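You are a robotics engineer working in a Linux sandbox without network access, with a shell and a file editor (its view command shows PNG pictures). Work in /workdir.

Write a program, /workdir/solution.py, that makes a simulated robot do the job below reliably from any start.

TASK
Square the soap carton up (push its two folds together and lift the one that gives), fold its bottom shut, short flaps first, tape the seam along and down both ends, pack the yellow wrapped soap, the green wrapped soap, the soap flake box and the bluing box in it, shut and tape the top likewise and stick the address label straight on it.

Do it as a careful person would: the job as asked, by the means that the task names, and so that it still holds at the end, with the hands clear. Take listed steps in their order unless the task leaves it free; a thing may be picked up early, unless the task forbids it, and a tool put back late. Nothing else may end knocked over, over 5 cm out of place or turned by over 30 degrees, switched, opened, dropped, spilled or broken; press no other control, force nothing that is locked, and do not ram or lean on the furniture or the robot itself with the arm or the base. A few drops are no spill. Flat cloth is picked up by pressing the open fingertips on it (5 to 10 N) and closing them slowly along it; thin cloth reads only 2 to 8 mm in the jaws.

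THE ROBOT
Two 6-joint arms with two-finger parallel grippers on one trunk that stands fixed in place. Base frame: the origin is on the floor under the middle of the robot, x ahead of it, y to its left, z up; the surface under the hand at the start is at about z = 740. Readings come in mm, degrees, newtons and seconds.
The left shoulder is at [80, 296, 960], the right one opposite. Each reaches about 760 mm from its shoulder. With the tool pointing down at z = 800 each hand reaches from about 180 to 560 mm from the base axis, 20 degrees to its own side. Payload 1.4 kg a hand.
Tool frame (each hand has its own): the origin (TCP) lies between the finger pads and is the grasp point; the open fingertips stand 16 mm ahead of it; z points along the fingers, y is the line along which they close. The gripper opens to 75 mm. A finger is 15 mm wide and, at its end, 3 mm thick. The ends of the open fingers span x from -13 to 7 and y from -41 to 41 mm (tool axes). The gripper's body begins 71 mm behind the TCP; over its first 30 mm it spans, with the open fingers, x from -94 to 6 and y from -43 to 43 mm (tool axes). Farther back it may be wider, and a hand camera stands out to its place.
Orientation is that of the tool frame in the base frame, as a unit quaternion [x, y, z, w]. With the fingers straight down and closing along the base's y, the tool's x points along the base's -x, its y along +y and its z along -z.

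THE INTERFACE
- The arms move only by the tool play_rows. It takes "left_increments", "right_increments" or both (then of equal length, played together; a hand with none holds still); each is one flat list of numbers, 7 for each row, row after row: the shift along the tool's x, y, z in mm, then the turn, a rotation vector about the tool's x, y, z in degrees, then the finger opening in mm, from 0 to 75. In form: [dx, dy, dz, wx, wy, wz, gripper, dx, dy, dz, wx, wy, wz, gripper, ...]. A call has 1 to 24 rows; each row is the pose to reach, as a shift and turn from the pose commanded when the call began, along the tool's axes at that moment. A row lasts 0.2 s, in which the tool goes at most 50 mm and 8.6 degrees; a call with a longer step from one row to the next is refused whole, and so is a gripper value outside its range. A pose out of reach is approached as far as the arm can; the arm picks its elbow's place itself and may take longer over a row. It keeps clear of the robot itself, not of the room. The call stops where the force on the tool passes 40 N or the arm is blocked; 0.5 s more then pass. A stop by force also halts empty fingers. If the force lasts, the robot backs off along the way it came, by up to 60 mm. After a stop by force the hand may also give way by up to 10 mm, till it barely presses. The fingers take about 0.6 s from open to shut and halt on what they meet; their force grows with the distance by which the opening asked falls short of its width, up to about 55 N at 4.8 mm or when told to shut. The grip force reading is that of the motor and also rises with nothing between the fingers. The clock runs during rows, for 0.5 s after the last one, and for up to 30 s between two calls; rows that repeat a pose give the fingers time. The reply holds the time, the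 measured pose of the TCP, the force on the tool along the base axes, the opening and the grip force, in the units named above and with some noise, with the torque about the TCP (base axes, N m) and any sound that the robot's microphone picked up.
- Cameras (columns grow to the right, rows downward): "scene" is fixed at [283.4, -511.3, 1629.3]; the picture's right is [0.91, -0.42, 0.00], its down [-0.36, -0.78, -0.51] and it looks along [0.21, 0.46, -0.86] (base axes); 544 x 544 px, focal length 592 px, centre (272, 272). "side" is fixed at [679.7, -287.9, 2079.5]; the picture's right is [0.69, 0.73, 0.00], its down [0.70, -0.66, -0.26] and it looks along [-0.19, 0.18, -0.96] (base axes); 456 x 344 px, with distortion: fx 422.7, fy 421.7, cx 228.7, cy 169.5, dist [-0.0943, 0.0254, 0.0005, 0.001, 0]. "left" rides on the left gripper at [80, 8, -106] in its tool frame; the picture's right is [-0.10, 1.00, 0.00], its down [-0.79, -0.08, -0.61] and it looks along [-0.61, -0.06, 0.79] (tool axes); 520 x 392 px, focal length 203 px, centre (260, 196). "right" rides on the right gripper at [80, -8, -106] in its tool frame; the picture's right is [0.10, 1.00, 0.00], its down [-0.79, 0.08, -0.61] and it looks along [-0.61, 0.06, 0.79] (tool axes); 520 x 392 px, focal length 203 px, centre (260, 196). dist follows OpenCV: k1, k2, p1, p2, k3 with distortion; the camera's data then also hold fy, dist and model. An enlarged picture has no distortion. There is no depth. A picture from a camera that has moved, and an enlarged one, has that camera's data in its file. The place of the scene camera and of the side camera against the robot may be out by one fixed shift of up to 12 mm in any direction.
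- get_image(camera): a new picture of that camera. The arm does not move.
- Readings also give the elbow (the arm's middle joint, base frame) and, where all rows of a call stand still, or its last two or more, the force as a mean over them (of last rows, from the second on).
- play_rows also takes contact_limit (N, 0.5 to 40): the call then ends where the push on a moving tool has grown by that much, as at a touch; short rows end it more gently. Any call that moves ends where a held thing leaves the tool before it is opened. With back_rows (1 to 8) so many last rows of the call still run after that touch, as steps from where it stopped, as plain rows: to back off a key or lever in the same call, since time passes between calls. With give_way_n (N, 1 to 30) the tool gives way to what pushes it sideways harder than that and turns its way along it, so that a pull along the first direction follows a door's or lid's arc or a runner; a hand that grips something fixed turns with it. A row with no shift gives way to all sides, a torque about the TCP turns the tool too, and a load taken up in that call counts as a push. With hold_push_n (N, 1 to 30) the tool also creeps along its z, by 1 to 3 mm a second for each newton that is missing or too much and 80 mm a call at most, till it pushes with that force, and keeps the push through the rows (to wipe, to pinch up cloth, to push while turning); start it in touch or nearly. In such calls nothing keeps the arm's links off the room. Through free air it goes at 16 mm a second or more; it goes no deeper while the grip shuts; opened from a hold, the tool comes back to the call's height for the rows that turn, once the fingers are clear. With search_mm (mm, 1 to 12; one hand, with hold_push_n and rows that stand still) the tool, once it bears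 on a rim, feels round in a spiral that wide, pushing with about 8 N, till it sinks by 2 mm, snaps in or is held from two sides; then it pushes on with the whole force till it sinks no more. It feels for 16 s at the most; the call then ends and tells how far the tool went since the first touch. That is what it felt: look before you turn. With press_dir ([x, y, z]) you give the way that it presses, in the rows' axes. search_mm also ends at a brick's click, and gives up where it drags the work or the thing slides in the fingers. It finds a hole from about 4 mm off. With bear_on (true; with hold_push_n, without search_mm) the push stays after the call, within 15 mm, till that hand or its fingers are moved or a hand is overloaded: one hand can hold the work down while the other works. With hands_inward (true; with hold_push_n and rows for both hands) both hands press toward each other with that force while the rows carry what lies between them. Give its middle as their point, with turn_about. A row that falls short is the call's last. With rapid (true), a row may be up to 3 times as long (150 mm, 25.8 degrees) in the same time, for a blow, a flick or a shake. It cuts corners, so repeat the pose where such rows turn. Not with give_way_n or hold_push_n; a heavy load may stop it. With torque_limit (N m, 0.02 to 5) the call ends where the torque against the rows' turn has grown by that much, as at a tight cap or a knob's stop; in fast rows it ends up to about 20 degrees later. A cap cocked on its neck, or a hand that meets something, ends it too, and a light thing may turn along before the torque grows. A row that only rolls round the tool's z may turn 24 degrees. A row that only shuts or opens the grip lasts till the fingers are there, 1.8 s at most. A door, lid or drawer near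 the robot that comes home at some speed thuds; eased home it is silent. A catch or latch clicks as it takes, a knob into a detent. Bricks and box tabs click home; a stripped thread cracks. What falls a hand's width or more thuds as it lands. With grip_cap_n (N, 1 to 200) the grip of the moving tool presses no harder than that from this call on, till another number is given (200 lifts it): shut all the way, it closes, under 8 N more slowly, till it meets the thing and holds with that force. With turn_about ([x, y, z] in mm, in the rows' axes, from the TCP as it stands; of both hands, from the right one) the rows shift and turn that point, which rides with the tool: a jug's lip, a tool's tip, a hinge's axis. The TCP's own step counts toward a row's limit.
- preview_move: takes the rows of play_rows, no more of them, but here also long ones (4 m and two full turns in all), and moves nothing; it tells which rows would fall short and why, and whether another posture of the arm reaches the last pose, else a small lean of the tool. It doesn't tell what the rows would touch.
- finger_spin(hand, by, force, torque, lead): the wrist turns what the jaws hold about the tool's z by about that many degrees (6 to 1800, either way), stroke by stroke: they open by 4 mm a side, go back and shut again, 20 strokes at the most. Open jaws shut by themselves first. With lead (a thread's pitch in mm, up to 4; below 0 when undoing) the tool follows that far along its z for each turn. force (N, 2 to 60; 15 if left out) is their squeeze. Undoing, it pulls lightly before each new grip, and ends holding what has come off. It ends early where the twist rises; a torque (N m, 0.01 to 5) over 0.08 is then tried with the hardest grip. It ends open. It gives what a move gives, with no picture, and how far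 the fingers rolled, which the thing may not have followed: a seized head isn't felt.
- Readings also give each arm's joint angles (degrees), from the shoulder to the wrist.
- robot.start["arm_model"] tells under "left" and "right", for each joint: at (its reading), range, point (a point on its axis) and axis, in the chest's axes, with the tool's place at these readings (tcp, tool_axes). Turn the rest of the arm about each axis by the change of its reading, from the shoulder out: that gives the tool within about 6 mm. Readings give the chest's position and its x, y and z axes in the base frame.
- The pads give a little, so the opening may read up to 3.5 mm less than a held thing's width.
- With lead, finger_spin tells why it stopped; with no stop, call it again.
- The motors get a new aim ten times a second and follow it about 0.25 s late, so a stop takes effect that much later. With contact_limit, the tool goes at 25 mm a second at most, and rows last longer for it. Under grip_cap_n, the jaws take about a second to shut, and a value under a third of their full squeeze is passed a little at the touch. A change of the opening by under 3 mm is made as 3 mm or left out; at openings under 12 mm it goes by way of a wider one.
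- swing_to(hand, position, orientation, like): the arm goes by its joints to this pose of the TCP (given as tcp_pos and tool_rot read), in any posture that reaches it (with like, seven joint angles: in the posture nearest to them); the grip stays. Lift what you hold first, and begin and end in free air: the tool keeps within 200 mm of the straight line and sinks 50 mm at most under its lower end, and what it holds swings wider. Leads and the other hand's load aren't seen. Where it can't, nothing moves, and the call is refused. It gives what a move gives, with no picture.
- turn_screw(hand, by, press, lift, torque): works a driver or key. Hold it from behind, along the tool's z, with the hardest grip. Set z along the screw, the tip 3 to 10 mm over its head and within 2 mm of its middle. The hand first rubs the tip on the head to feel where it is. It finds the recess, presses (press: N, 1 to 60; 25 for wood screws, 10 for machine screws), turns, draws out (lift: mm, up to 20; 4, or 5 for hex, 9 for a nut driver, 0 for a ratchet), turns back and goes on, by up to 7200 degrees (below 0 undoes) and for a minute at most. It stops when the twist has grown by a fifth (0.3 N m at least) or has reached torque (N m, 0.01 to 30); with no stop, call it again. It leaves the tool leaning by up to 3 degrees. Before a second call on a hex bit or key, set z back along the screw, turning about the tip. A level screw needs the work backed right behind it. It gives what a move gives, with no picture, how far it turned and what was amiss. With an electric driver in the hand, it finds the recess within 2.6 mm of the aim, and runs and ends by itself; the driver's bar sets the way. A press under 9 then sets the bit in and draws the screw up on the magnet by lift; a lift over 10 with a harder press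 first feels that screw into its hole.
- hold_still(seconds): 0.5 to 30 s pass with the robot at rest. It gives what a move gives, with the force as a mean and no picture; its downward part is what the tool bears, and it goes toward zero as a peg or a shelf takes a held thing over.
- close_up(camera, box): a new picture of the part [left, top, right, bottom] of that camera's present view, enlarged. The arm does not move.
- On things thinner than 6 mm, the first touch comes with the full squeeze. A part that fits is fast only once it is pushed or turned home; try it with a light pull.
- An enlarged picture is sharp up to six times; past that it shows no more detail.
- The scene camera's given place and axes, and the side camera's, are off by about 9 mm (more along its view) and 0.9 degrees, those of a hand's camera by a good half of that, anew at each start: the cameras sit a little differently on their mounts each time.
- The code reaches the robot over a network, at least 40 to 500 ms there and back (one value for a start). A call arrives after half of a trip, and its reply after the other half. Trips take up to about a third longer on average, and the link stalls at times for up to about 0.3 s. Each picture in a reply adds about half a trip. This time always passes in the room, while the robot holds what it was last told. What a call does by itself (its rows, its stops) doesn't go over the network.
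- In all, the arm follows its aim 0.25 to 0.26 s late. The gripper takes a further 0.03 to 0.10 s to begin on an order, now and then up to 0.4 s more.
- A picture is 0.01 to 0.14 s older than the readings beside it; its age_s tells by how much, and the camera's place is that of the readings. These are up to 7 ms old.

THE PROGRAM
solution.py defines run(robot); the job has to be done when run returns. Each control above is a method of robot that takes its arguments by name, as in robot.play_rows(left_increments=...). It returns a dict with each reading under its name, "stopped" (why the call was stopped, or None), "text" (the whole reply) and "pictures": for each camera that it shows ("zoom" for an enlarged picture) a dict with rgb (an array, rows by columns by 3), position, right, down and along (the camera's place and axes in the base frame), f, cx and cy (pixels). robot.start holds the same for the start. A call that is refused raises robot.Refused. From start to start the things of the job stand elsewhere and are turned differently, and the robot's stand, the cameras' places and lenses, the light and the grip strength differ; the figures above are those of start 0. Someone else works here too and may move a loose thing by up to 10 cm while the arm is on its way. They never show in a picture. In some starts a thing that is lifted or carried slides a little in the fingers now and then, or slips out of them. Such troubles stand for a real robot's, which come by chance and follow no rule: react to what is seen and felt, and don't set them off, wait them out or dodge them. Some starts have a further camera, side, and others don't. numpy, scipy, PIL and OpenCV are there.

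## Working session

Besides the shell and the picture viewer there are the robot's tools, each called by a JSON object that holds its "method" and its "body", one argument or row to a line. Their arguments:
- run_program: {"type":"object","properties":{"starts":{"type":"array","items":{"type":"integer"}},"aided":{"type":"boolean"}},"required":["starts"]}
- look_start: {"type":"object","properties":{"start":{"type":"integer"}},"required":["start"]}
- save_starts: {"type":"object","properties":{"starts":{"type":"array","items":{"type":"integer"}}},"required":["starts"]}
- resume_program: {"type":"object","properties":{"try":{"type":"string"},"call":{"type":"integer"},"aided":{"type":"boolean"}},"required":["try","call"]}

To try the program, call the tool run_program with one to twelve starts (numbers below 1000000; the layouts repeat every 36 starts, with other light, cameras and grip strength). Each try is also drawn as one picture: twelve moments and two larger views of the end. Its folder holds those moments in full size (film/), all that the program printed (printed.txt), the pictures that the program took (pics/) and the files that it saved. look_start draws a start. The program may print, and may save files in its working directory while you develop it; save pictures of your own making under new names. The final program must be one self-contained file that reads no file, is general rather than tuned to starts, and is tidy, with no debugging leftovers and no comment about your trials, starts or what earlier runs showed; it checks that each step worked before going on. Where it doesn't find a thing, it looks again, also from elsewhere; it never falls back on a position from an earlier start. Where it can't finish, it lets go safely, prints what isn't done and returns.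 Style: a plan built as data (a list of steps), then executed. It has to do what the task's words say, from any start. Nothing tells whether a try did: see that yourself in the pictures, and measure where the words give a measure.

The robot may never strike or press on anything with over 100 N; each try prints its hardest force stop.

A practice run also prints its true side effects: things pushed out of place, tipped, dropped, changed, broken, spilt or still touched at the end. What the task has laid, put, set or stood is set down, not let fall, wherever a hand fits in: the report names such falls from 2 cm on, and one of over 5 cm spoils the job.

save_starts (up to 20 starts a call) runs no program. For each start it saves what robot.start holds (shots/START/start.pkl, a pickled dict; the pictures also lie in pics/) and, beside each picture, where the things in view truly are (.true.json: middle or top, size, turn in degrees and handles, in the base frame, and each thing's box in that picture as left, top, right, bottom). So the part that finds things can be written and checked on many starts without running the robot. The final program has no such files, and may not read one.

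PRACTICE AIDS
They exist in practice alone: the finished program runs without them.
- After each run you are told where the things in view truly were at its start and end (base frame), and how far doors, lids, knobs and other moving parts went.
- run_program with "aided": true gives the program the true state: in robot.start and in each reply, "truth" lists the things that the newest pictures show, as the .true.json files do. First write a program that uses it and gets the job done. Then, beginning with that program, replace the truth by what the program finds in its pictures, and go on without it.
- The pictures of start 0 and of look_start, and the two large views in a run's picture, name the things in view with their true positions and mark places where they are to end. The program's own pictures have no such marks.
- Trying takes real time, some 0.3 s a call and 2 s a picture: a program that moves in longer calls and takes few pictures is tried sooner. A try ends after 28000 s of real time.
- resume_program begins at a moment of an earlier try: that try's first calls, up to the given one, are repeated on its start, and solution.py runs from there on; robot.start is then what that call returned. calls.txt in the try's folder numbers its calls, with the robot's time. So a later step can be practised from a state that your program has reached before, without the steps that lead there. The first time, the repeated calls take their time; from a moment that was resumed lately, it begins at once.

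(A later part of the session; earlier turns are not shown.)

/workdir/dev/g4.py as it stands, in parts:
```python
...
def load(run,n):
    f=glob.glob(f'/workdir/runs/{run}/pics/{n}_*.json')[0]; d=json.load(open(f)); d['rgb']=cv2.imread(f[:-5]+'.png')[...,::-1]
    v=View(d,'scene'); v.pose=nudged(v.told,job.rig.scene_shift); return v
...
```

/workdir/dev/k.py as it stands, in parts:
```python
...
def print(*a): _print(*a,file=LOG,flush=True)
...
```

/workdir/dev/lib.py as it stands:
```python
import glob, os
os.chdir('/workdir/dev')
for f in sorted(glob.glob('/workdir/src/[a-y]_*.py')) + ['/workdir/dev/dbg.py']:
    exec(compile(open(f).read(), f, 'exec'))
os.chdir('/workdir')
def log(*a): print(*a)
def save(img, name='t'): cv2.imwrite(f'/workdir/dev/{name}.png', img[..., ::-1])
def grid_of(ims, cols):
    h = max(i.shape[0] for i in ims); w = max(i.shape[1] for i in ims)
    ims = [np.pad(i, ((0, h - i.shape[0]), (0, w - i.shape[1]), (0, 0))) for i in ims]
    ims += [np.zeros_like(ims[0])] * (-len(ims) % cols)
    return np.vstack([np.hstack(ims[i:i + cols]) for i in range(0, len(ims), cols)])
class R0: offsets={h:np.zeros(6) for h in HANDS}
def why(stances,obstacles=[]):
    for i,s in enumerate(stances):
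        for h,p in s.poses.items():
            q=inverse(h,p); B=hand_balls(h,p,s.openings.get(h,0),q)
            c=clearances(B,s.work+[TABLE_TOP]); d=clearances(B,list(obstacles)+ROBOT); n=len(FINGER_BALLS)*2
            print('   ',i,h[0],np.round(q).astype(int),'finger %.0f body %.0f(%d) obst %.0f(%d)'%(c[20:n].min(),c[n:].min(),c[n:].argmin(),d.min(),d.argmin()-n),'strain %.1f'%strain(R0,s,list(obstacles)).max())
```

```bash
cd /workdir && cat dev/dbg.py; for f in sq e16 fl fl2; do echo "#### $f"; cat dev/$f.py; done
```

```text
# ---- dev helpers
import pickle, time
np.set_printoptions(linewidth=200, suppress=True, precision=1)
LOG = open('log.txt', 'w')
REC = []
import atexit; atexit.register(lambda: REC and pickle.dump(REC, open('rec.pkl', 'wb')))
def log(*a): print(*a, file=LOG, flush=True)
def st(rig, tag=''):
    for h in HANDS:
        P = rig.pose(h); Aim = rig.aim[h]
        log(' ', tag, h[0], 't=%.0f' % rig.reply['time_s'], 'p', P.p, 'err', P.p - Aim.p, turn_of(P.R @ Aim.R.T), 'F', rig.force(h), 'op', rig.opening(h), 'room %.0f' % rig.room(h, Aim), rig.reply['stopped'] or '')
def truth(rig, cam='scene', tag='', quiet=False):
    D = things(rig.robot.get_image(camera=cam))
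    if not quiet:
        c = D.get('soap carton', {})
        log('TRUTH', tag, c.get('centre'), c.get('yaw'), c.get('tilt'), {''.join(w[0] for w in k.split()) if 'flap' in k else k: t['now'] for k, t in sorted(D.items()) if 'now' in t})
    return D
def zoom(rig, X, size, cam='scene'):
    v = View(rig.robot.start['pictures'][cam], cam) if cam in rig.robot.start.get('pictures', {}) else rig.look(cam)
    u = v.project(X); r = size / 2 * v.f / np.linalg.norm(np.array(X) - v.pose.p); h, w = v.rgb.shape[:2]
    r = min(r, min(h, w) / 2); u = np.clip(u, r, [w - r, h - r])
    return rig.robot.close_up(camera=cam, box=[int(x) for x in (u[0] - r, u[1] - r, u[0] + r, u[1] + r)])
def dump(name, x): pickle.dump(x, open(name, 'wb'))
def plain(v): return dict(rgb=v.rgb, camera=v.camera, f=v.f, centre=v.centre, told=(v.told.p, v.told.R), pose=(v.pose.p, v.pose.R), free=v.free, joints=getattr(v, 'joints', None))
def unplain(d):
    v = View.__new__(View); v.__dict__.update(d); v.told = Pose(*d['told']); v.pose = Pose(*d['pose']); return v
def cal_from(x, rig):
    x = np.array(x)
    return dict(offsets={'left': x[:6], 'right': x[12:18]}, mounts={'left': nudged(rig.nominal_mounts['left'], x[6:12]), 'right': nudged(rig.nominal_mounts['right'], x[18:24])}, scene=x[24:30])
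CAL={0:[-1.4, -0.46, -0.05, -1.85, -2.83, -2.9, -3.0, 1.21, -1.38, -0.13, -0.18, -0.0, 0.72, -0.78, -0.12, -3.34, 0.33, -4.19, 6.71, -1.41, -2.65, 0.43, -0.16, 0.05, -1.81, -10.08, 18.84, 0.26, 0.29, 0.59],
9:[0.38, -0.94, 0.37, -1.96, 1.23, 0.87, 6.01, 0.67, -4.61, -0.06, -0.37, -0.25, 0.19, -0.71, 0.02, -1.29, 1.16, -0.73, -0.11, 5.57, -6.93, 0.11, 0.2, 0.24, 10.43, -8.74, 1.06, -0.35, -0.16, 0.19]}
def start_key(robot): return '%d_%d_%d' % tuple(np.round(10 * np.array(robot.start['pictures']['scene']['position']))) + '_%d' % round(10*robot.start['pictures']['scene']['f'])
def dev_rig(robot, n=None):
    import os
    rig = Rig(robot)
    if n is not None: rig.adopt(cal_from(CAL[n], rig)); return rig
    f = '/workdir/dev/cal/%s.pkl' % start_key(robot)
    if os.path.exists(f): rig.adopt(cal_from(pickle.load(open(f, 'rb')), rig)); return rig
    views, cal = survey(rig); log('calibrated', cal['good'], cal['x'][:30]); dump(f, cal['x'][:30]); dump('survey.pkl', [plain(v) for v in views])
    return rig
def things(reply):
    T = reply.get('truth') or []
    if isinstance(T, dict): T = T.get('things', T)
    D = {}
    for t in T:
        t = dict(t); name = t['name'].replace('soap carton ', '')
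        if 'centre' in t: t['centre'] = np.round(MINE(t['centre']), 1).tolist()
        if name == 'wrapped soap' and name in D: name += ' 2'
        D.setdefault(name, t)
    return D
MINE = Pose((8.5, -3.3, 0), rz(0.55))
def wall_angle(D):
    a = [t['now'] if 'back' not in k else 180 - t['now'] for k, t in D.items() if k.endswith('wall')]
    return a[0] if a else None
def true_carton(rig, cams=('right', 'scene', 'left'), tag=''):
    """frame of the front wall (x = tube axis toward top flaps, y toward left fold), on the table"""
    for cam in cams:
        D = truth(rig, cam, quiet=True)
        if 'soap carton' in D:
            c = D['soap carton']; a = wall_angle(D)
            log('  CARTON', tag, c['centre'], c['yaw'], c['tilt'], 'walls', a, {''.join(w[0] for w in k.split()): t['now'] for k, t in sorted(D.items()) if 'flap' in k and abs(t['now']) > 1})
            return Pose((*c['centre'][:2], 740), rz(c['yaw'] + 90)), a, D
    log('  CARTON not seen', tag, wall_angle(D)); return None, wall_angle(D), D
def true_box(rig, cams=('scene', 'right', 'left'), tag=''):
    """box frame: origin mid-tube, x toward the top flaps, y toward the left wall, z toward the back wall"""
    D = {}
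    for cam in cams:
        for k, t in truth(rig, cam, quiet=True).items(): D.setdefault(k, t)
        K = box_of(D)
        if K is not None: break
    if K is None: log('  BOX not seen', tag); return None, D
    a = wall_angle(D)
    log('  BOX', tag, K.p, 'top', np.round(K.R[:, 0] * 100), 'left', np.round(K.R[:, 1] * 100), 'walls', a, {''.join(w[0] for w in k.split()): t['now'] for k, t in sorted(D.items()) if 'flap' in k and abs(t['now']) > 1})
    return K, D
def box_of(D):
    us = [-np.array(t['axis']) for k, t in D.items() if k.endswith('wall')]
    sg = {'front bottom flap': 1, 'front top flap': -1, 'back bottom flap': -1, 'back top flap': 1}
    vs = [s * np.array(D[k]['axis']) for k, s in sg.items() if k in D]
    if not us or not vs: return None
    u = unit(np.mean(us, 0)); v = unit(np.mean(vs, 0)); v = unit(v - u * (u @ v)); R = np.column_stack([u, v, np.cross(u, v)])
    a = wall_angle(D); d = R @ vec(0, -cos(a), sin(a)); n = R @ vec(0, sin(a), cos(a)); w = R[:, 2]
    offs = {'soap carton': -85 * d - 1.75 * w, 'back wall': 85 * d + 1.75 * w, 'left wall': 120 * v + 1.75 * n, 'right wall': -120 * v - 1.75 * n}
    return Pose(np.mean([np.array(D[k]['centre']) - o for k, o in offs.items() if k in D], 0), R)
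def best_of(options, score):
    s = [score(o) for o in options]; i = int(np.argmax(s)); log('  best', options[i], round(s[i], 1)); return options[i]
import os, glob, io
class _P(pickle.Pickler):
    def persistent_id(self, o):
        if isinstance(o, type) and globals().get(o.__name__) is o and o.__name__ not in ('Rotation',): return ('c', o.__name__)
        if o is getattr(self, 'robot', 0): return ('r',)
class _U(pickle.Unpickler):
    def persistent_load(self, pid): return globals()[pid[1]] if pid[0] == 'c' else self.robot
def pdump(name, x, robot=0):
    with open(name, 'wb') as f:
        p = _P(f, 2); p.robot = robot; p.dump(x)
def pload(name, robot=None):
    u = _U(open(name, 'rb')); u.robot = robot; return u.load()
def checkpoint(job, name):
    rig = job.rig; rig.reply = rig.robot.hold_still(seconds=0.5); r = rig.reply
    key = '%.2f_%d_%d' % (r['time_s'], r['left_tcp_pos'][0], r['right_tcp_pos'][0])
    pdump('/workdir/dev/ck/%s.pkl' % key, (name, job), rig.robot); log('CHECKPOINT', name, 't=%.2f' % r['time_s'])
def restore(robot):
    r = robot.start
    if r['time_s'] < 1: return None, None
    def far(f):
        t, a, b = map(float, os.path.basename(f)[:-4].split('_'))
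        return 5 * abs(t - r['time_s']) + abs(a - r['left_tcp_pos'][0]) + abs(b - r['right_tcp_pos'][0])
    f = min(glob.glob('/workdir/dev/ck/*.pkl'), key=far); name, job = pload(f, robot); log('RESTORED', name, f, round(far(f), 1))
    job.rig.reply = r
    if not hasattr(job.rig,'held'): job.rig.held = {h: np.zeros((0, 4)) for h in HANDS}
    if not hasattr(job.rig,'unsure'): job.rig.unsure = set(HANDS)
    return name, job
class DevJob: pass
def dev_run(robot, steps):
    name, job = restore(robot)
    if job is None: job = DevJob(); job.rig = dev_rig(robot); job.scene = View(robot.start['pictures']['scene'], 'scene'); job.D0 = things(robot.start)
    names = [s.__name__ for s in steps]
    for s in steps[names.index(name) + 1 if name else 0:]:
        log('---', s.__name__); s(job); checkpoint(job, s.__name__)
def shot(job, X, size=420):
    v = job.scene; u = v.project(X); r = min(272, size / 2 * v.f / np.linalg.norm(np.array(X) - v.pose.p)); u = np.clip(u, r, 544 - r)
    return job.rig.robot.close_up(camera='scene', box=[int(x) for x in (u[0] - r, u[1] - r, u[0] + r, u[1] + r)])
def standing(K):
    y = K.R[:, 1] * np.sign(K.R[1, 1]); y = unit(y * (1, 1, 0)); return Pose(K.p, np.column_stack([np.cross(y, UP), y, UP]))
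#### sq
def square(rig,C,shift=60):
    PF=vec(0,7.7,3); NF=vec(0,cos(20),sin(20)); spin={'left':0,'right':0}
    def at(h,v,z,lean,point):
        R=C.R@rx(lean)@DOWN; R=R@turn(spin[h]*NF*vec(1,SIDE[h],1))
        return Pose(C((0,v,z))-R@point,R)
    L=lambda v,z,lean,F=(0,0,0): pushing('left',at('left',v,z,lean,TIP),C.R@vec(*F))
    R=lambda v,z,lean,F=(0,0,0): pushing('right',at('right',v,z,lean,PF),C.R@vec(*F),PF)
    ll,rl,h=-32,0,36
    rig.follow({'left':rig.joint_path('left',L(135,120,ll))+[L(135,8,ll)],'right':rig.joint_path('right',R(-308,120,rl))+[R(-308,20,rl)]},{'left':0,'right':0})
    rig.follow({'left':[L(128,2,ll),L(122,0,ll,(0,-6,-8)),L(122,0,ll,(0,-7,-12)),L(122,0,ll,(0,-7,-12))],'right':[R(-297,13,rl,(0,0,-2)),R(-290,13,rl,(0,4,-1)),R(-290,13,rl,(0,7,0)),R(-288,h,rl,(0,8,2))]},step=8)
    F=22
    rig.follow({'left':[L(122,0,ll,(0,-F*.9,-12))],'right':[R(-286,h,rl,(0,F,0))]},step=10,spin=3,rest=1)
    def corner(b,th,push,along=0):
        spin['right']=np.interp(th,(20,70),(0,S))
        return R(b-170*cos(th)-3*sin(th),7.5+170*sin(th),np.interp(th,(35,65,90,135),(0,-25,-28,-36)),(0,push*cos(th)+along*sin(th),-push*sin(th)+along*cos(th)))
    def sc(s):
        nonlocal S; S=s
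        return min(15,min(rig.room('right',corner(-114-shift,t,0)) for t in (70,90,110,135)))-abs(s)/20
    S=0; S=best_of(range(-60,61,10),sc)
    lp,rp=[],[]
    for th in range(15,91,5):
        f=np.interp(th,(10,25,45,90),(20,13,6,3)); d=np.interp(th,(55,90),(0,shift))
        lp.append(L(124-d+np.interp(th,(45,55),(0,5)),np.interp(th,(45,55),(0,11)),ll,(0,-f*cos(th)-1.5,np.interp(th,(40,50),(-6,0))))); rp.append(corner(-114-d,th,f,1.3))
    rig.follow({'left':lp,'right':rp+[corner(-114-shift,90,6,1.3)]},step=14,spin=4); st(rig,'90')
    rig.go('left',L(140-shift,15,ll),L(180,120,ll),L(300,160,-10))
    rig.go('right',*[corner(-114-shift,t,5,1.3) for t in np.linspace(95,137,8)],step=14); st(rig,'top')
    rig.reply=rig.robot.hold_still(seconds=7)
    rig.go('right',*[corner(-114-shift,t,3,0) for t in np.linspace(137,88,8)],corner(-114-shift,88,0).shifted((0,-15,25)),step=20)
    rig.go('right',Pose(C((0,-260-shift,200)),DOWN))
def pinch_pose(K,h,u,w,al,phi,gap=0,F=0,up=0):
    """closed tips on a short wall; phi: 0 = fingers lean from above, 90 = from the robot's side"""
    v=K.R[:,1]; n=SIDE[h]*v; fwd=np.cross(v,UP); t=fwd*sin(phi)-UP*cos(phi)
    R=tool_axes(n*cos(al)+t*sin(al),np.cross(v,t))
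    P=Pose(K((u,0,w))-n*(123.5+gap+1.5)-R@TIP,R)
    return pushing(h,P,F*n+up*UP)
#### e16
def s_square(job):
    rig=job.rig; C,a,D=true_carton(rig,('scene','right')); square(rig,C,40)
def s_flip1(job):
    rig=job.rig; K,D=true_box(rig,tag='squared')
    P=lambda dz=0,dx=0,**k: {h:[pinch_pose(K,h,-36,-15,50,50,**k).shifted(vec(0,0,dz)+K.R[:,0]*dx)] for h in HANDS}
    rig.follow({h:rig.joint_path(h,p[0]) for h,p in P(60,gap=50).items()})
    rig.follow(P(gap=12),rest=1)
    rig.follow(P(F=4),step=8,rest=1); st(rig,'pinch')
    for dz,dx in ((60,10),(100,30),(120,45),(135,60),(150,60)):
        rig.follow(P(dz,dx,F=3.5,up=.6),step=10,rest=3); true_box(rig,tag=dz)
    st(rig,'top'); shot(job,K.p+vec(0,0,100))
    for dz,dx in ((120,60),(110,60),(100,60),(95,60)):
        rig.follow(P(dz,dx,F=3.5,up=.3),step=10,rest=1); true_box(rig,tag=dz)
    rig.follow(P(dz,dx,gap=25),step=10,rest=1); true_box(rig,tag='free'); shot(job,K.p+vec(0,0,100))
def run(robot): dev_run(robot,[s_square,s_flip1])
#### fl
def short_plan(rig,box,obstacles=()):
    out={}
    for h in HANDS:
        s=-SIDE[h]
        def pose(x,a,gap=0,h=h,s=s):
            toward,left,spin=blend(x[:9],a,(0,70,131))
            return on_flap(box,h,a,np.interp(a,(0,90),(66,58)),x[9],leaning(box,toward,s*left,spin),gap,75,-s)
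        def f(x,pose=pose,h=h):
            return [Stance({h:pose(x,a,g)},carton_blocks(box,{'far':0,'near':0,h:a},solid=False),{h:75}) for a,g in ((0,15),(0,0),(35,0),(70,0),(100,0),(131,0))]
        x,w=tune(rig,f,[0,25,0, 0,15,0, 0,0,0, -35],[15,15,20,12,12,12,8,3,3,10],obstacles); log('short',h,x,round(w,1))
        out[h]=functools.partial(pose,x)
    return out
def fold_short(rig,box,crease):
    P=short_plan(rig,box); blocks=carton_blocks(box,dict.fromkeys(FLAPS,0))
    travel(rig,{h:P[h](0,20) for h in HANDS},blocks,{h:75 for h in HANDS})
    push=lambda h,a: pushing(h,P[h](a),flap_push(box,h,a,60),vec(0,SIDE[h]*39,14))
    rig.follow({h:[push(h,a) for a in np.linspace(0,131,14)] for h in HANDS},step=20,rest=1); true_box(rig,tag='131'); st(rig)
    rig.follow({h:[P[h](131)] for h in HANDS},{h:crease for h in HANDS},rest=8); true_box(rig,tag='pinch'); st(rig)
    rig.follow({h:[P[h](131)] for h in HANDS},{h:75 for h in HANDS},rest=2)
    rig.follow({h:[P[h](a) for a in (115,100,85,70)] for h in HANDS},step=25,rest=1); true_box(rig,tag='off')
def far_plan(rig,box,obstacles=()):
    def poses(x,a,gap=0):
        wall=flap_frame(box,'near',0)
        return {'left':on_flap(box,'far',a,64,x[6],leaning(box,*blend(x[:6],a,(0,90))),gap),
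                'right':touching(leaning(box,*x[7:10]),wall((BOARD/2,-x[6],-12)),wall.R[:,0],gap)}
    f=lambda x:[Stance(poses(x,a,g),carton_blocks(box,dict(far=a,near=0,left=90,right=90))) for a,g in ((0,15),(0,0),(45,0),(90,0))]
    x,w=tune(rig,f,[25,45,-30, 15,30,-30, 60, -50,-15,0],[15,20,40,15,20,40,10,15,20,30],obstacles); log('far',x,round(w,1))
    return functools.partial(poses,x),x[6]
def near_plan(rig,box,left,obstacles=()):
    def pose(x,a,gap=0,flat=0):
        toward,lf,spin=blend(x[:6],a,(0,90))
        return on_flap(box,'near',a,63,x[6],leaning(box,toward*(1-flat),lf,spin*(1-flat)+90*flat),gap,45,1)
    def hold(x,gap=0): return on_flap(box,'far',90,63,min(x[7],100),leaning(box,0,x[8],-90),gap,45,1)
    def f(x):
        W=lambda a: carton_blocks(box,dict(far=90,near=a))
        return [Stance({'left':left,'right':pose(x,a,g,k)},W(a),{'right':45}) for a,g,k in ((0,15,0),(0,0,0),(45,0,0),(90,0,0),(90,0,1))]+[Stance({'left':hold(x),'right':pose(x,90,0,1)},W(90),{'left':45,'right':45})]
    x,w=tune(rig,f,[-35,-25,90, -10,-25,90, -30, 92,38],[15,20,10,10,15,5,20,5,10],obstacles); log('near',x,round(w,1))
    return functools.partial(pose,x),functools.partial(hold,x)
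def fold_long(job,box):
    rig=job.rig
    P,y=far_plan(rig,box); blocks=carton_blocks(box,dict(far=0,near=0,left=88,right=88))
    travel(rig,P(0,18),blocks,{h:0 for h in HANDS})
    def push(a):
        p=P(a); F=flap_push(box,'far',a,64); H=-(F@box.R[:,0])*box.R[:,0]
        return {'left':pushing('left',p['left'],F-0.3*np.linalg.norm(F)*flap_frame(box,'far',a).R[:,2]*(a<60)),'right':pushing('right',p['right'],.7*H)}
    for a0,a1 in ((0,30),(30,60),(60,90)):
        ps=[push(a) for a in np.linspace(a0,a1,4)]
        rig.follow({h:[p[h] for p in ps] for h in HANDS},step=15,rest=1); K,D=true_box(rig,tag=a1); st(rig)
    rig.follow({'left':[pushing('left',P(90)['left'],-11*UP)],'right':[P(90,20)['right']]},rest=1); K,D=true_box(rig,tag='B'); shot(job,K.p+vec(0,0,60))
    Q,hold=near_plan(rig,box,P(90)['left'])
    travel(rig,{'right':Q(0,15)},carton_blocks(box,dict(far=90,near=0)),{'right':45})
    pt=vec(0,23,14)
    for a0,a1 in ((0,45),(45,90)):
        rig.go('right',*[pushing('right',Q(a),flap_push(box,'near',a,63)-UP*min(2,a/15),pt) for a in np.linspace(a0,a1,6)],step=15,rest=1); true_box(rig,tag=a1); st(rig)
    rig.go('right',pushing('right',Q(90,0,1),-12*UP),step=10,spin=4,rest=1); true_box(rig,tag='right straddles'); shot(job,K.p+vec(0,0,60))
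    rig.go('left',P(90,25)['left'])
    travel(rig,{'left':hold(20)},carton_blocks(box,dict(far=90,near=90)),{'left':45})
    rig.go('left',hold(0),pushing('left',hold(0),-12*UP),step=15,rest=1)
    rig.go('right',Q(90,40,1),rest=1); true_box(rig,tag='left straddles'); st(rig); shot(job,K.p+vec(0,0,60)); job.hold=hold(0)
#### fl2
def flap_grip(box,flap,a,x,back=0):
    tilt,r,along=x; F=flap_frame(box,flap,a); side=box.R[:,1]
    R=tool_axes(-side*cos(tilt)-F.R[:,2]*sin(tilt),-F.R[:,2])
    return Pose(F((0,0,r))+along*side-back*R[:,2],R)
def grip_plan(rig,box,flap,others,obstacles=()):
    f=lambda x:[Stance({'left':flap_grip(box,flap,a,x,b)},carton_blocks(box,others),{'left':o}) for a,b,o in ((0,45,30),(0,0,30),(35,0,4),(70,0,4),(42,45,30))]
    x,w=tune(rig,f,[20,62,96],[15,3,2],obstacles); log('grip',flap,x,round(w,1))
    if rig is R0X: why(f(x))
    return lambda a,b=0: flap_grip(box,flap,a,x,b)
R0X=None
def crease_long(job,box,flap,angles):
    rig=job.rig; others={f:a for f,a in angles.items() if f!=flap}; P=grip_plan(rig,box,flap,others)
    travel(rig,{'left':P(0,50)},carton_blocks(box,angles),{'left':32})
    rig.go('left',P(0),step=15,rest=1); rig.settle('left',P(0),tries=1); rig.go('left',P(0),grip=0,rest=3); st(rig,'grip'); assert rig.opening('left')>1
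    axis=flap_frame(box,flap,0).R[:,1]
    def wound(a,M): 
        p=pushing('left',P(a),-3.5*UP); return Pose(p.p,turn(-axis*M)@p.R)
    rig.go('left',wound(0,0),*[wound(a,3) for a in np.linspace(7,35,5)],step=15,spin=7,rest=1); true_box(rig,tag=35)
    rig.go('left',*[wound(a,3) for a in np.linspace(42,72,5)],step=15,spin=7,rest=2); K,D=true_box(rig,tag=72); st(rig); shot(job,K.p+vec(0,60,60),300)
    rig.reply=rig.robot.hold_still(seconds=3)
    rig.go('left',P(60),P(45),step=15,spin=8); rig.set_grip('left',25,rest=2); rig.go('left',P(45,50),step=20); K,D=true_box(rig,tag='free'); return standing(K)
def straddle(box,x,height,opening=0):
    R=leaning(box,0,x[1],-90); return Pose(box((0,x[0],LONG_HINGE+BOARD/2+height))-R@vec(-5,0,15),R)
def press_long(job,box):
    rig=job.rig
    f=lambda x:[Stance({'left':straddle(box,x,h)},carton_blocks(box,dict(far=a,near=a)) if a==90 else [],{'left':o}) for h,a,o in ((85,45,75),(0,90,45))]
    x,w=tune(rig,f,[80,38],[5,10]); log('straddle',x,w); job.sx=x
    travel(rig,{'left':straddle(box,x,85)},carton_blocks(box,dict(far=45,near=45)),{'left':75})
    rig.go('left',straddle(box,x,55),pushing('left',straddle(box,x,30),-4*UP),step=15,rest=1); true_box(rig,tag='half')
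    rig.go('left',pushing('left',straddle(box,x,0),-12*UP),grip=55,step=10,rest=3); K,D=true_box(rig,tag='pressed'); st(rig); shot(job,K.p+vec(0,0,60),350); job.box=standing(K)
```

```bash
cd /workdir && for f in tp e35 tn e38 lb e39 e40 e41; do echo "#### $f"; cat dev/$f.py; done
```

```text
#### tp
def true_gun(rig,cams=('right','scene')):
    for cam in cams:
        g=truth(rig,cam,quiet=True).get('red tape gun')
        if g: log('  GUN',g['centre'],g['yaw'],g['tilt']); return Pose(g['centre'],rz(g['yaw']+.55))@Pose((141.5,-50.5,0))
def gun_blocks(G): return [Block(G@Pose((-141.5,50.5,0)),(307,125,58))]
def take(rig,P,blocks,opening=52):
    up=P.shifted(-62*P.R[:,2])
    travel(rig,{'right':up},blocks,{'right':opening},rest=1); rig.settle('right',up)
    d=rig.aim['right'].p-rig.pose('right').p
    rig.go('right',P.shifted(d*(1,1,0)),step=18,rest=1); rig.settle('right',P); st(rig,'at')
    rig.set_grip('right',0,rest=4)
def gp(job,G,F=(0,0,0)):
    P=pushing('right',G@job.T,vec(0,0,GUN_WEIGHT),job.T.inv()(GUN_MIDDLE))
    return pushing('right',P,job.box.R@vec(*F),job.T.inv().p)
def tg(job,tag='',size=260):
    rig=job.rig; G=rig.pose('right')@job.T.inv(); r=shot(job,G.p,size); D=things(r)
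    g=D.get('red tape gun',{}); K=box_of(D); L=job.box.inv()@G
    log(tag,'roller',L.p-(0,0,52.25),'rise %.1f'%(-heading((-L.R[1,0],L.R[2,0]))),'mid',G((-141.5,50.5,0)),'true',g.get('centre'),g.get('tilt'),'F',job.box.R.T@rig.force('right'),'box',None if K is None else job.box.inv()(K.p),{''.join(w[0] for w in k.split()): t['now'] for k, t in sorted(D.items()) if 'flap' in k and abs(t['now']) > 1},[l for l in rig.reply['text'].split('\n') if not l.startswith(('left_', 'right_', 'chest', 'time')) and 'allow a turn' not in l])
    for k,t in D.items():
        if 'tape' in k and 'gun' not in k: log('    ',t)
def rl(job,tag=''):
    rig=job.rig; L=job.box.inv()@rig.pose('right')@job.T.inv()
    log(tag,'roller',L.p-(0,0,52.25),'rise %.1f'%(-heading((-L.R[1,0],L.R[2,0]))),'F',job.box.R.T@rig.force('right'),[l for l in rig.reply['text'].split('\n') if not l.startswith(('left_', 'right_', 'chest', 'time')) and 'allow a turn' not in l]); return L.p-(0,0,52.25)
def spy(job,X,size=200,cam='left'):
    rig=job.rig; v=View(dict(rgb=np.zeros((392,520,3),np.uint8),position=(0,0,0),right=(1,0,0),down=(0,1,0),along=(0,0,1),f=203,cx=260,cy=196),cam); v.pose=rig.pose(cam)@rig.mounts[cam]
    u=v.project(X); r=min(190,size/2*203/np.linalg.norm(X-v.pose.p)); u=np.clip(u,r,(520-r,392-r)); return rig.look(cam,(u[0]-r,u[1]-r,u[0]+r,u[1]+r))
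def far_hold(box,x,gap=0): return touching(leaning(box,*x[1:4]),box((66,105*np.tanh(x[0]/105),52.25)),UP,gap)
def hold_plan(job):
    box=job.box; W=carton_blocks(box,dict(far=90,near=90))
    def f(x):
        return [Stance({'left':far_hold(box,x),'right':G@job.T},W,{'right':22},placed(G,GUN_BALLS)) for y,h,r in ((40,12,85),(123,12,46),(136,-48,42),(190,25,50)) for G in [gun_at(box,y,h,r)]]
    x,w=tune(job.rig,f,(60,40,40,-60),[60,25,25,40]); log('hold',x,w); return x
def tape_first(job):
    rig=job.rig; box=job.box; A=lambda y,h,r,F=(0,0,0): gp(job,gun_at(box,y,h-3,r),F)
    S=straddle(box,job.sx,0); r=86
    rig.go('right',A(-160,-48,r),A(-140,-48,r),step=15)
    rig.follow({'right':[A(-135,-48,r,(0,6,0))],'left':[pushing('left',S,box.R@vec(0,-2.5,-12))]},step=10,rest=1); y0=rl(job,'wall')[1]
    rig.go('right',A(y0,-18,r,(0,6,0)),step=10); rl(job,'up')
    rig.follow({'right':[A(y0,18,r,(0,4.5,0))]},step=5); rl(job,'over')
    rig.follow({'right':[A(y0+23,24,r)],'left':[pushing('left',S,-12*UP)]},step=10); rl(job,'back')
    rig.go('right',A(y0+25,12,r,(0,0.5,-5)),step=8); rl(job,'down')
    rig.go('right',A(-25,12,90,(0,.5,-5)),step=14); job.top=rl(job,'mid')[2]; job.y0=y0; true_box(rig)
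def tape_second(job):
    rig=job.rig; box=job.box; A=lambda y,h,r,F=(0,0,0): gp(job,gun_at(box,y,h-3+job.top-12,r),F)
    x=hold_plan(job); W=carton_blocks(box,dict(far=90,near=90))
    rig.go('left',straddle(box,job.sx,20),step=25)
    travel(rig,{'left':far_hold(box,x,22)},W,{'left':0})
    rig.go('left',far_hold(box,x),pushing('left',far_hold(box,x),-9*UP),step=12,rest=1); st(rig,'hold')
    rig.go('right',A(40,12,85,(0,.5,-5)),A(112,12,48,(0,.5,-5)),step=14); rl(job,'end'); true_box(rig)
    y1=job.y0+270
    rig.go('right',A(y1+2,12,42,(0,.5,-4)),step=5); rl(job,'drop')
    rig.go('right',A(y1+3,-7,42),step=8); rl(job,'level')
    rig.follow({'right':[A(y1,-7,42,(0,-5.5,0))],'left':[pushing('left',far_hold(box,x),box.R@vec(0,2,-9))]},step=8,rest=1); rl(job,'wall'); true_box(rig)
    rig.go('right',A(y1,-48,42,(0,-5.5,0)),step=10); rl(job,'down'); true_box(rig)
    rig.follow({'right':[A(y1+12,-48,42),A(y1+55,35,52)],'left':[pushing('left',far_hold(box,x),-9*UP)]},step=20); rl(job,'cut')
    rig.go('left',far_hold(box,x,25),step=25); true_box(rig)
def lay_gun(job,blocks):
    rig=job.rig; G=job.G
    travel(rig,{'right':gp(job,G.shifted((0,0,50)))},blocks)
    rig.go('right',gp(job,G.shifted((0,0,8))),(G@job.T).shifted((0,0,-1)),step=10,rest=1); st(rig,'laid')
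    rig.set_grip('right',52); rig.held['right']=np.zeros((0,4)); P=G@job.T; rig.go('right',P.shifted(-70*P.R[:,2]),step=25); job.G=true_gun(rig)
#### e35
def s_short(job): pass
def s_move(job):
    rig=job.rig; K,D=true_box(rig); box=standing(K); blocks=carton_blocks(box,dict(far=0,near=0,left=88,right=88))
    goal=Pose((420,-175,box.p[2]),rz(35))
    hold=lambda b,x: Pose(b((-86.75,x[0],LONG_HINGE+64)),leaning(b,0,x[1],-90))
    x,w=tune(rig,lambda x:[Stance({'left':hold(b,x)}) for b in (box,goal)],[60,45],[15,15]); log(x,w)
    G=Pose((409+13,-486,769),rz(10.5))@Pose((141.5,-50.5,0)); T=gun_grasp(222,0,0)
    travel(rig,{'left':hold(box,x).shifted((0,25,40)),'right':(G@T).shifted((0,0,70))},blocks+gun_blocks(G),{'left':40,'right':52})
    rig.go('left',hold(box,x),step=15); rig.set_grip('left',0,rest=4)
    rig.go('left',*[hold(box.towards(goal,k),x) for k in (.25,.5,.75,1)],step=12,rest=1); rig.settle('left',hold(goal,x)); rig.set_grip('left',40); rig.go('left',hold(goal,x).shifted((0,25,40)))
    G=true_gun(rig); take(rig,G@T,blocks); job.G0=G
    M=Pose(G(GUN_MIDDLE)); G2=M@Pose((0,-10,0),rz(35))@M.inv()@G
    rig.go('right',(G@T).shifted((0,0,3)),(G2@T).shifted((0,0,3)),G2@T,step=15,spin=6,rest=1); rig.set_grip('right',52); rig.go('right',(G2@T).shifted((0,0,70))); job.G=true_gun(rig)
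    log(inverse('right',job.G@gun_grasp(178,10,1)))
def s_long(job):
    P=job.rig.aim['left']; job.rig.go('left',P.shifted(-45*P.R[:,2]))
    K,D=true_box(job.rig); box=crease_long(job,standing(K),'far',dict(far=0,near=0,left=88,right=88))
    job.box=crease_long(job,box,'near',dict(far=43,near=0,left=88,right=88))
def s_press(job): press_long(job,job.box)
def s_take(job):
    rig=job.rig; box=job.box; blocks=carton_blocks(box,dict(far=90,near=90)); G=true_gun(rig); job.G=G
    take(rig,G@gun_grasp(178,10,1),blocks); job.T=G.inv()@rig.pose('right'); log('T',job.T.p,turn_of(gun_grasp(178,10,1).R.T@job.T.R))
    rig.go('right',gp(job,G.shifted((0,0,60))),step=20)
    rig.held['right']=placed(job.T.inv(),GUN_BALLS)
    travel(rig,{'right':gp(job,gun_at(box,-165,-40,86))},blocks,rest=2); tg(job,'ready',500)
def s_first(job): tape_first(job)
def s_second(job): tape_second(job); shot(job,job.box((0,0,50)),420)
def run(robot): dev_run(robot,[s_short,s_move,s_long,s_press,s_take,s_first,s_second])
#### tn
def pinch_pose(axis,h,x,gap=0):
    al,phi,ga=x; n=-SIDE[h]*axis.R[:,1]; t=axis.R@vec(sin(phi),0,-cos(phi))
    R=tool_axes(-n*cos(al)+t*sin(al),np.cross(axis.R[:,1],t))@rz(-SIDE[h]*ga)
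    return touching(R,axis.p+n*123.5,n,gap)
def pinch_plan(rig,axes,obstacles=()):
    X={}
    for h in HANDS:
        f=lambda x:[Stance({h:pinch_pose(a,h,x,g)},[Block(a,(330,247,330))]) for a,g in [(axes[0],20),(axes[-1],20)]+[(a,0) for a in axes]]
        X[h],w=tune(rig,f,[52,40,-18],[8,25,4],obstacles); log('pinch',h,X[h],round(w,1),pinch_pose(axes[0],h,X[h]).R[:,0]@axes[0].R[:,1]*-SIDE[h])
    return lambda a,gap=0,F=0,up=0:{h:pushing(h,pinch_pose(a,h,X[h],gap),F*SIDE[h]*a.R[:,1]+up*UP) for h in HANDS}
def both(rig,ps,**k): return rig.follow({h:[p[h] for p in ps] for h in HANDS},**k)
def between(a,b,n): return [a.towards(b,k) for k in np.linspace(0,1,n)]
def flip1(job,K,goal):
    rig=job.rig; L=standing(K); A=L@Pose((-36,0,-12)); top=TABLE+208
    at=lambda F,x,z: Pose((*F((x,0,0))[:2],z),F.R)
    keys=[A,at(A,12,TABLE+135),at(A,40,TABLE+180),at(A,70,top),at(goal,-12,top+5),at(goal,-12,TABLE+171)]
    P=pinch_plan(rig,keys)
    travel(rig,P(A,22),[Block(K,(275,247,177))],{h:0 for h in HANDS})
    both(rig,[P(A,2),P(A,0,4)],step=8,rest=1); st(rig,'pinch')
    both(rig,[P(k,0,4,.7) for k in keys[:4]],step=12,rest=4); true_box(rig,tag='swung')
    both(rig,[P(k,0,4,.7) for k in between(keys[3],keys[4],6)],step=15,spin=3,rest=2); true_box(rig,tag='carried')
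    both(rig,[P(keys[5],0,4,0)],step=8,rest=1); true_box(rig,tag='down')
    both(rig,[P(keys[5],22)],step=12,rest=1); true_box(rig,tag='free')
def flip2(job,box):
    rig=job.rig; w=-14; A=box@Pose((w,0,-40))
    at=lambda x,z: Pose((*box((x,0,0))[:2],TABLE+z),box.R)
    keys=[A,at(w+22,122),at(w+55,142),at(w+58,160),at(-60,160),at(-30,134),at(-w-8,104),at(-w,92)]
    P=pinch_plan(rig,keys)
    travel(rig,P(A,22),carton_blocks(box,dict(far=90,near=90)),{h:0 for h in HANDS})
    both(rig,[P(A,2),P(A,0,4)],step=8,rest=1); st(rig,'pinch')
    both(rig,[P(k,0,4,.7) for k in keys[1:4]],step=10,rest=6); true_box(rig,tag='swung'); shot(job,box.p,500)
    both(rig,[P(keys[4],0,4,.7)],step=15,rest=3); true_box(rig,tag='back')
    both(rig,[P(k,0,4,.3) for k in keys[5:]],step=8,rest=1); true_box(rig,tag='down')
    both(rig,[P(keys[-1],22)],step=12,rest=1); K,D=true_box(rig,tag='free'); shot(job,box.p,500); job.box=standing(K)
#### e38
def s_lay(job): pass
def s_flip2(job):
    rig=job.rig; box=standing(true_box(rig)[0]); w,u=-19,35; A=box@Pose((w,0,-u))
    box=Pose((420,-175,876),rz(35))
    at=lambda x,z: Pose((*box((x,0,0))[:2],TABLE+z),box.R)
    keys=[A,A.shifted((0,0,20)),at(-5,145),at(0,164),at(-55,160),at(-50,137),at(-15,132),at(12,114),at(32,87),at(19,87)]
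    P=pinch_plan(rig,[keys[i] for i in (0,3,4,-2)]); F=8
    def note(tag):
        K,D=true_box(rig,tag=tag)
        if K is not None: log('      tips',[K.inv()(rig.pose(h)(TIP)) for h in HANDS],[box.R.T@rig.force(h) for h in HANDS])
    travel(rig,P(A,22),carton_blocks(standing(true_box(rig)[0]),dict(far=90,near=90)),{h:0 for h in HANDS})
    both(rig,[P(A,2),P(A,0,F)],step=8,rest=1); note('pinch')
    for i,k in enumerate(keys[1:]):
        both(rig,[P(k,0,F,.6)],step=8,rest=1+4*(i==2)); note(i+1)
    both(rig,[P(keys[-1],22)],step=12,rest=1); K,D=true_box(rig,tag='free'); job.box=standing(K)
def run(robot): dev_run(robot,[s_lay,s_flip2])
#### lb
def label_grasp(tilt,side,depth=16):
    """hand in the label's frame (x away from the gripped end)"""
    R=tool_axes((cos(tilt),0,-sin(tilt)),(0,side,0)); return Pose(vec(depth-57,0,0)-R@vec(0,0,16),R)
def true_label(rig,cams=('scene','left'),tag=''):
    for cam in cams:
        g=truth(rig,cam,quiet=True).get('address label')
        if g: log('  LABEL',tag,{k:v for k,v in g.items() if k not in ('name','box')}); return Pose(g['centre'],rz(g['yaw']+90.55))
def txt(rig): return [l for l in rig.reply['text'].split('\n') if not l.startswith(('left_', 'right_', 'chest')) and 'allow a turn' not in l]
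#### e39
def s_lay(job): pass
def s_label(job):
    rig=job.rig; box=job.box=standing(true_box(rig)[0]); W=carton_blocks(box,dict(far=90,near=90))
    L=true_label(rig); T=job.LT=label_grasp(25,1); P=L@T; back=-L.R[:,0]
    feeder=Block(L@Pose((25.5,0,-38)),(118,120,75))
    travel(rig,{'left':P.shifted(45*back+12*UP),'right':forward('right',vec(20,8,100,62,90,10))},W+[feeder],{'left':22,'right':0},rest=1); spy(job,L((-50,0,0)),160)
    rig.go('left',P.shifted(25*back),step=15); rig.settle('left',P.shifted(25*back))
    rig.go('left',P,step=8,rest=1); rig.settle('left',P); st(rig,'at'); spy(job,L((-50,0,0)),100)
    rig.set_grip('left',0,rest=4); log(txt(rig)); st(rig,'grip'); true_label(rig,tag='grip'); spy(job,L((-30,0,0)),140)
    for d,u in ((10,10),(25,25),(40,45),(50,80)):
        rig.go('left',P.shifted(d*back+u*UP),step=8,rest=1); log(txt(rig),rig.force('left')); true_label(rig,tag=(d,u)); spy(job,rig.pose('left')((0,0,50)),180)
    shot(job,rig.pose('left').p,300)
def s_stick(job):
    rig=job.rig; box=job.box; W=carton_blocks(box,dict(far=90,near=90))
    G=box@Pose((-42,12,52.25),rz(-90)); P=G@label_grasp(32,1)
    travel(rig,{'left':P.shifted(90*UP)},W,rest=1); true_label(rig,tag='over'); spy(job,G.p,220); shot(job,G.p,300)
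    for u in (45,20,6):
        rig.go('left',P.shifted(u*UP),step=10,rest=1); log(txt(rig),rig.force('left')); true_label(rig,tag=u); spy(job,G.p,200)
    log('goal',G.p,heading(G.R[:,0])-90.55); shot(job,G.p,300); job.LG=G
def run(robot): dev_run(robot,[s_lay,s_label,s_stick])
#### e40
def s_label(job): pass
def s_stick(job):
    rig=job.rig; box=job.box; W=carton_blocks(box,dict(far=90,near=90))
    G=box@Pose((-40,5,52.25),rz(-90)); job.LG=G
    H=lambda tilt,fwd,up: G@Pose((fwd,0,up))@label_grasp(tilt,1)
    Rp=lambda x,y,gap=0: touching(leaning(box,-25,-22,-60),G((x,y,0)),UP,gap)
    log(inverse('right',Rp(40,0)))
    travel(rig,{'left':H(10,8,75),'right':Rp(110,0,60)},W,rest=1); true_label(rig,tag='over'); spy(job,G.p,200,'right')
    for a in ((10,8,48),(10,7,38),(20,3,22),(30,0,6)):
        rig.go('left',H(*a),step=8,rest=1); log(txt(rig),rig.force('left'),G.inv()(rig.pose('left')((0,0,16)))); true_label(rig,tag=a); spy(job,G.p,200,'right')
    log('goal',G.p,heading(G.R[:,0])-90.55)
    rig.go('left',H(30,0,6).shifted(G.R[:,1]*10),step=8,rest=1); log(txt(rig),rig.force('left'),G.inv()(rig.pose('left')((0,0,16)))); true_label(rig,tag='side')
    rig.go('left',H(30,0,6),step=8,rest=1); true_label(rig,tag='back')
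    rig.go('right',Rp(42,0,20),Rp(42,0,0),pushing('right',Rp(42,0),-6*UP),step=12,rest=2); log(txt(rig)); true_label(rig,tag='pressed'); spy(job,G.p,160,'right')
    rig.set_grip('left',14,rest=2); log(txt(rig)); true_label(rig,tag='open'); spy(job,G((-40,0,0)),120,'right')
    rig.go('left',H(30,-15,6),step=5,rest=1); log(txt(rig),rig.force('left')); true_label(rig,tag='out'); spy(job,G((-40,0,0)),120,'right')
    rig.go('left',H(30,-40,8),H(30,-70,40),step=15,rest=1); log(txt(rig),rig.force('left')); true_label(rig,tag='away'); spy(job,G((-40,0,0)),120,'right')
def s_rub(job):
    rig=job.rig; box=job.box; G=job.LG
    Rp=lambda x,y,gap=0: touching(leaning(box,-25,-22,-60),G((x,y,0)),UP,gap)
    for x in (14,-14,-43):
        rig.go('right',rig.pose('right').shifted(8*UP),Rp(x,0,20),Rp(x,0,0),pushing('right',Rp(x,0),-6*UP),step=14,rest=1); log(txt(rig)); true_label(rig,tag=x)
    rig.go('right',Rp(-43,0,30),Rp(60,0,60),step=20); true_label(rig,tag='end'); spy(job,G.p,180,'right'); shot(job,G.p,250)
def run(robot): dev_run(robot,[s_label,s_stick,s_rub])
#### e41
def run(robot):
    t0=time.time(); rig=Rig(robot); seen=[]; look=robot.get_image
    class R:
        def __getattr__(s,k): return getattr(robot,k)
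        def get_image(s,camera):
            r=look(camera=camera); T=r.get('truth') or []; seen.append(T); return r
    rig.robot=R()
    views,cal=survey(rig); t1=time.time(); log(cal['good'],cal['x'][:30],cal['miss'],t0,t1,time.process_time())
    dump('/workdir/dev/cal/%s.pkl'%start_key(robot),cal['x'][:30])
    dump('survey.pkl',dict(views=[plain(v) for v in views],truth=seen,start=robot.start.get('truth'),x=cal['x'],points=cal['points'],scene0=robot.start['pictures']['scene']))
```

View /workdir/start0/pics/000_scene.png

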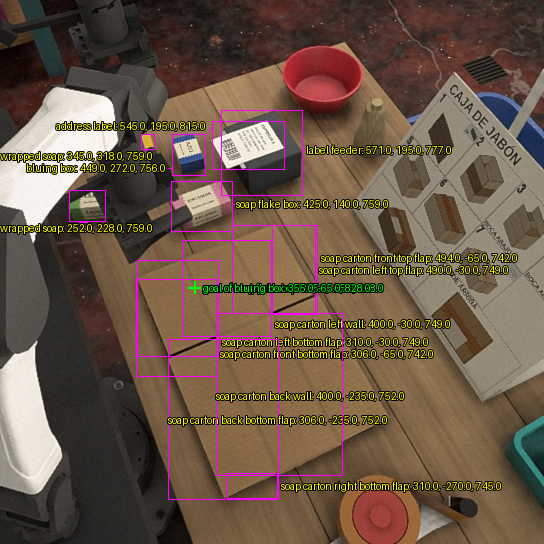

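```bash
cd /workdir && cat dev/truth.py dev/map.py dev/p6.py; python3 -c "
import json
d=json.load(open('shots/0/pics/000_scene.true.json')) if __import__('os').path.exists('shots/0/pics/000_scene.true.json') else None
import glob; print(glob.glob('shots/0/pics/*'))
for t in d if isinstance(d,list) else d.get('things'): print(t)
"
```

```text
import json,glob
def truth(i):
    out=[];seen=set()
    for f in sorted(glob.glob(f'/workdir/shots/{i}/pics/*.true.json')):
        for t in json.load(open(f))['things']:
            k=(t['name'],tuple(t.get('centre',t.get('top',[]))))
            if k in seen: continue
            seen.add(k); out.append(t)
    return out
if __name__=='__main__':
    names=set()
    for i in range(36):
        T=truth(i)
        s=f'{i:2d} '
        for t in T: names.add(t['name'])
        for n in ['soap carton','tape gun','label feeder','address label']:
            for t in T:
                if t['name']==n: s+=f"| {n[:6]} {t['centre']} {t['yaw']} {t['size'] if n!='label feeder' else ''}"
        print(s.replace('.0',''))
    print(names)
    for t in truth(3): 
        t.pop('box',0); print(t)
exec(open('/workdir/dev/lib.py').read())
import sys; sys.path.insert(0,'dev')
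from truth import truth as TR
ims=[]
def px(p): return (int((480-p[1])*.33),int((900-p[0])*.33))
for i in range(36):
    im=np.full((250,390,3),255,np.uint8); T=TR(i)
    for x in range(200,900,100): cv2.line(im,px((x,480)),px((x,-700)),(225,225,225))
    for y in range(-600,500,100): cv2.line(im,px((150,y)),px((900,y)),(225,225,225) if y else (150,150,150))
    def rect(c,s,yaw,col,t=1):
        P=Pose((*c[:2],0),rz(yaw)); pts=P([[a*s[0]/2,b*s[1]/2,0] for a,b in ((1,1),(1,-1),(-1,-1),(-1,1))]); cv2.polylines(im,[np.array([px(p) for p in pts])],True,col,t)
    D={t['name']:t for t in T}
    C=None
    if 'soap carton' in D: c=D['soap carton']; C=Pose((*c['centre'][:2],0),rz(c['yaw']+90))
    else:
        for k,v in (('soap carton left wall',35),('soap carton back wall',-170),('soap carton right wall',-205)):
            if k in D: t=D[k]; R=rz(heading(-np.array(t['axis']))); C=Pose((*t['centre'][:2],0),R)@Pose((0,-v,0))
    if C: rect(C((0,-85,0)),(274,410),heading(C.R[:,0]),(160,100,0),2); rect(C.p,(101,240),heading(C.R[:,0]),(160,100,0))
    for t in T:
        n=t['name']
        if n=='address label':
            L=Pose((*t['centre'][:2],0),rz(t['yaw'])); rect(t['centre'],t['size'],t['yaw'],(0,0,255)); rect(L((0,25.5,0)),(120,118),t['yaw'],(0,0,0),2)
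        elif 'carton' not in n and 'size' in t and n!='label feeder': rect(t['centre'],t['size'],t['yaw'],(255,0,0) if 'gun' in n else (0,150,0))
    cv2.putText(im,str(i),(3,16),0,.5,(0,0,0)); cv2.rectangle(im,(0,0),(389,249),(0,0,0)); ims.append(im)
save(grid_of(ims,5))
exec(open('/workdir/dev/lib.py').read())
PF=vec(0,7.7,3); NF=vec(0,cos(20),sin(20))
def at(C,h,v,z,lean,point,spin=0):
    R=C.R@rx(lean)@DOWN@turn(spin*NF*vec(1,SIDE[h],1)); return Pose(C((0,v,z))-R@point,R)
def room(h,P):
    q=inverse(h,P); return min((q-SAFE_RANGE[:,0]-(0,0,8,0,0,0)).min(),(SAFE_RANGE[:,1]-q).min(), clearances(hand_balls(h,P,0,q),ROBOT).min()/2)
def sq(C,shift):
    L=[pushing('left',at(C,'left',v,z,-32,TIP),C.R@vec(0,*F)) for v,z,F in ((135,80,(0,0)),(122,0,(-20,-12)),(129-shift,11,(-2,0)))]
    Rr=[pushing('right',at(C,'right',v,z,0,PF),C.R@vec(0,*F),PF) for v,z,F in ((-308,80,(0,0)),(-297,13,(0,-2)),(-286,36,(22,0)))]
    def corner(th,S): return at(C,'right',-114-np.interp(th,(55,90),(0,shift))-170*cos(th),7.5+170*sin(th),np.interp(th,(35,65,90,135),(0,-25,-28,-36)),PF,np.interp(th,(20,70),(0,S)))
    c,S=max((min(room('right',corner(t,S)) for t in (35,50,70,90,110,135)),S) for S in range(-60,61,20))
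    return min(room('left',p) for p in L),min(room('right',p) for p in Rr),c
for yaw in (-15,0,15,30):
    print('yaw',yaw)
    for x in (500,460,420,380,340):
        print(x,' | '.join('%4d %4d %4d'%sq(Pose((x,y,740),rz(yaw)),40) for y in (-60,-110,-160,-210,-260,-310)))
['shots/0/pics/000_scene.png', 'shots/0/pics/000_left.json', 'shots/0/pics/000_left.png', 'shots/0/pics/000_side.true.json', 'shots/0/pics/000_scene.json', 'shots/0/pics/000_scene.true.json', 'shots/0/pics/000_right.true.json', 'shots/0/pics/000_right.png', 'shots/0/pics/000_left.true.json', 'shots/0/pics/000_side.json', 'shots/0/pics/000_right.json', 'shots/0/pics/000_side.png']
{'name': 'soap carton', 'centre': [400.0, -65.0, 742.0], 'size': [240.0, 101.0, 4.0], 'yaw': -90.0, 'tilt': 0, 'foot_top_z': [740.0, 743.0]}
{'name': 'wrapped soap', 'centre': [345.0, 318.0, 759.0], 'size': [95.0, 44.0, 38.0], 'yaw': -5.0, 'tilt': 0, 'foot_top_z': [740.0, 778.0], 'box': [141, 134, 154, 149]}
{'name': 'soap carton inside', 'top': [355.0, -65.0, 828.0], 'size': [228.0, 158.0], 'yaw': -90.0}
{'name': 'wrapped soap', 'centre': [252.0, 228.0, 759.0], 'size': [95.0, 44.0, 38.0], 'yaw': -19.0, 'tilt': 0, 'foot_top_z': [740.0, 778.0], 'box': [69, 190, 105, 221]}
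{'name': 'soap flake box', 'centre': [425.0, 140.0, 759.0], 'size': [100.0, 52.0, 38.0], 'yaw': 0.0, 'tilt': 0, 'foot_top_z': [740.0, 778.0], 'box': [171, 181, 232, 231]}
{'name': 'bluing box', 'centre': [449.0, 272.0, 756.0], 'size': [70.0, 46.0, 32.0], 'yaw': -96.0, 'tilt': 0, 'foot_top_z': [740.0, 772.0], 'box': [172, 134, 205, 175]}
{'name': 'address label', 'centre': [545.0, 195.0, 815.0], 'size': [76.0, 114.0, 0.0], 'yaw': -90.0, 'tilt': 0, 'foot_top_z': [814.0, 816.0], 'box': [212, 121, 284, 169]}
{'name': 'soap carton left bottom flap', 'centre': [310.0, -30.0, 749.0], 'handles': [[275.0, -57.0, 750.0]], 'moves': 'turns', 'axis': [0.0, -1.0, 0.03], 'pivot': [353.0, -30.0, 749.0], 'now': 0.0, 'shut_open': [90.0, 0.0], 'box': [137, 260, 218, 356]}
{'name': 'soap carton front bottom flap', 'centre': [306.0, -65.0, 742.0], 'handles': [[271.0, -26.0, 742.0]], 'moves': 'turns', 'axis': [0.0, 1.0, 0.0], 'pivot': [349.0, -65.0, 742.0], 'now': 0.0, 'shut_open': [90.0, 0.0], 'box': [136, 279, 216, 376]}
{'name': 'soap carton left wall', 'centre': [400.0, -30.0, 749.0], 'moves': 'turns', 'axis': [-1.0, 0.0, 0.0], 'pivot': [400.0, -115.0, 750.0], 'now': 2.0, 'shut_open': [90.0, 0.0], 'box': [182, 240, 271, 336]}
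{'name': 'soap carton left top flap', 'centre': [490.0, -30.0, 749.0], 'handles': [[525.0, -30.0, 749.0]], 'moves': 'turns', 'axis': [0.0, 1.0, -0.03], 'pivot': [447.0, -30.0, 749.0], 'now': 0.0, 'shut_open': [90.0, 0.0], 'box': [232, 225, 315, 313]}
{'name': 'soap carton back bottom flap', 'centre': [306.0, -235.0, 752.0], 'handles': [[272.0, -274.0, 752.0]], 'moves': 'turns', 'axis': [0.0, -1.0, 0.0], 'pivot': [349.0, -235.0, 752.0], 'now': 0.0, 'shut_open': [90.0, 0.0], 'box': [168, 339, 278, 499]}
{'name': 'soap carton front top flap', 'centre': [494.0, -65.0, 742.0], 'handles': [[529.0, -65.0, 742.0]], 'moves': 'turns', 'axis': [0.0, -1.0, 0.0], 'pivot': [451.0, -65.0, 742.0], 'now': 0.0, 'shut_open': [90.0, 0.0], 'box': [272, 225, 317, 314]}
{'name': 'soap carton back wall', 'centre': [400.0, -235.0, 752.0], 'moves': 'turns', 'axis': [-1.0, 0.0, 0.0], 'pivot': [400.0, -355.0, 750.0], 'now': 178.0, 'shut_open': [90.0, 0.0], 'box': [216, 313, 342, 475]}
{'name': 'soap carton right bottom flap', 'centre': [310.0, -270.0, 745.0], 'handles': [[275.0, -243.0, 744.0]], 'moves': 'turns', 'axis': [0.0, 1.0, -0.03], 'pivot': [353.0, -270.0, 745.0], 'now': -0.0, 'shut_open': [90.0, 0.0], 'box': [227, 473, 277, 498]}
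{'name': 'label feeder', 'centre': [571.0, 195.0, 777.0], 'size': [120.0, 118.0, 75.0], 'yaw': -90.0, 'tilt': 0, 'foot_top_z': [740.0, 815.0], 'box': [221, 110, 302, 195]}
```

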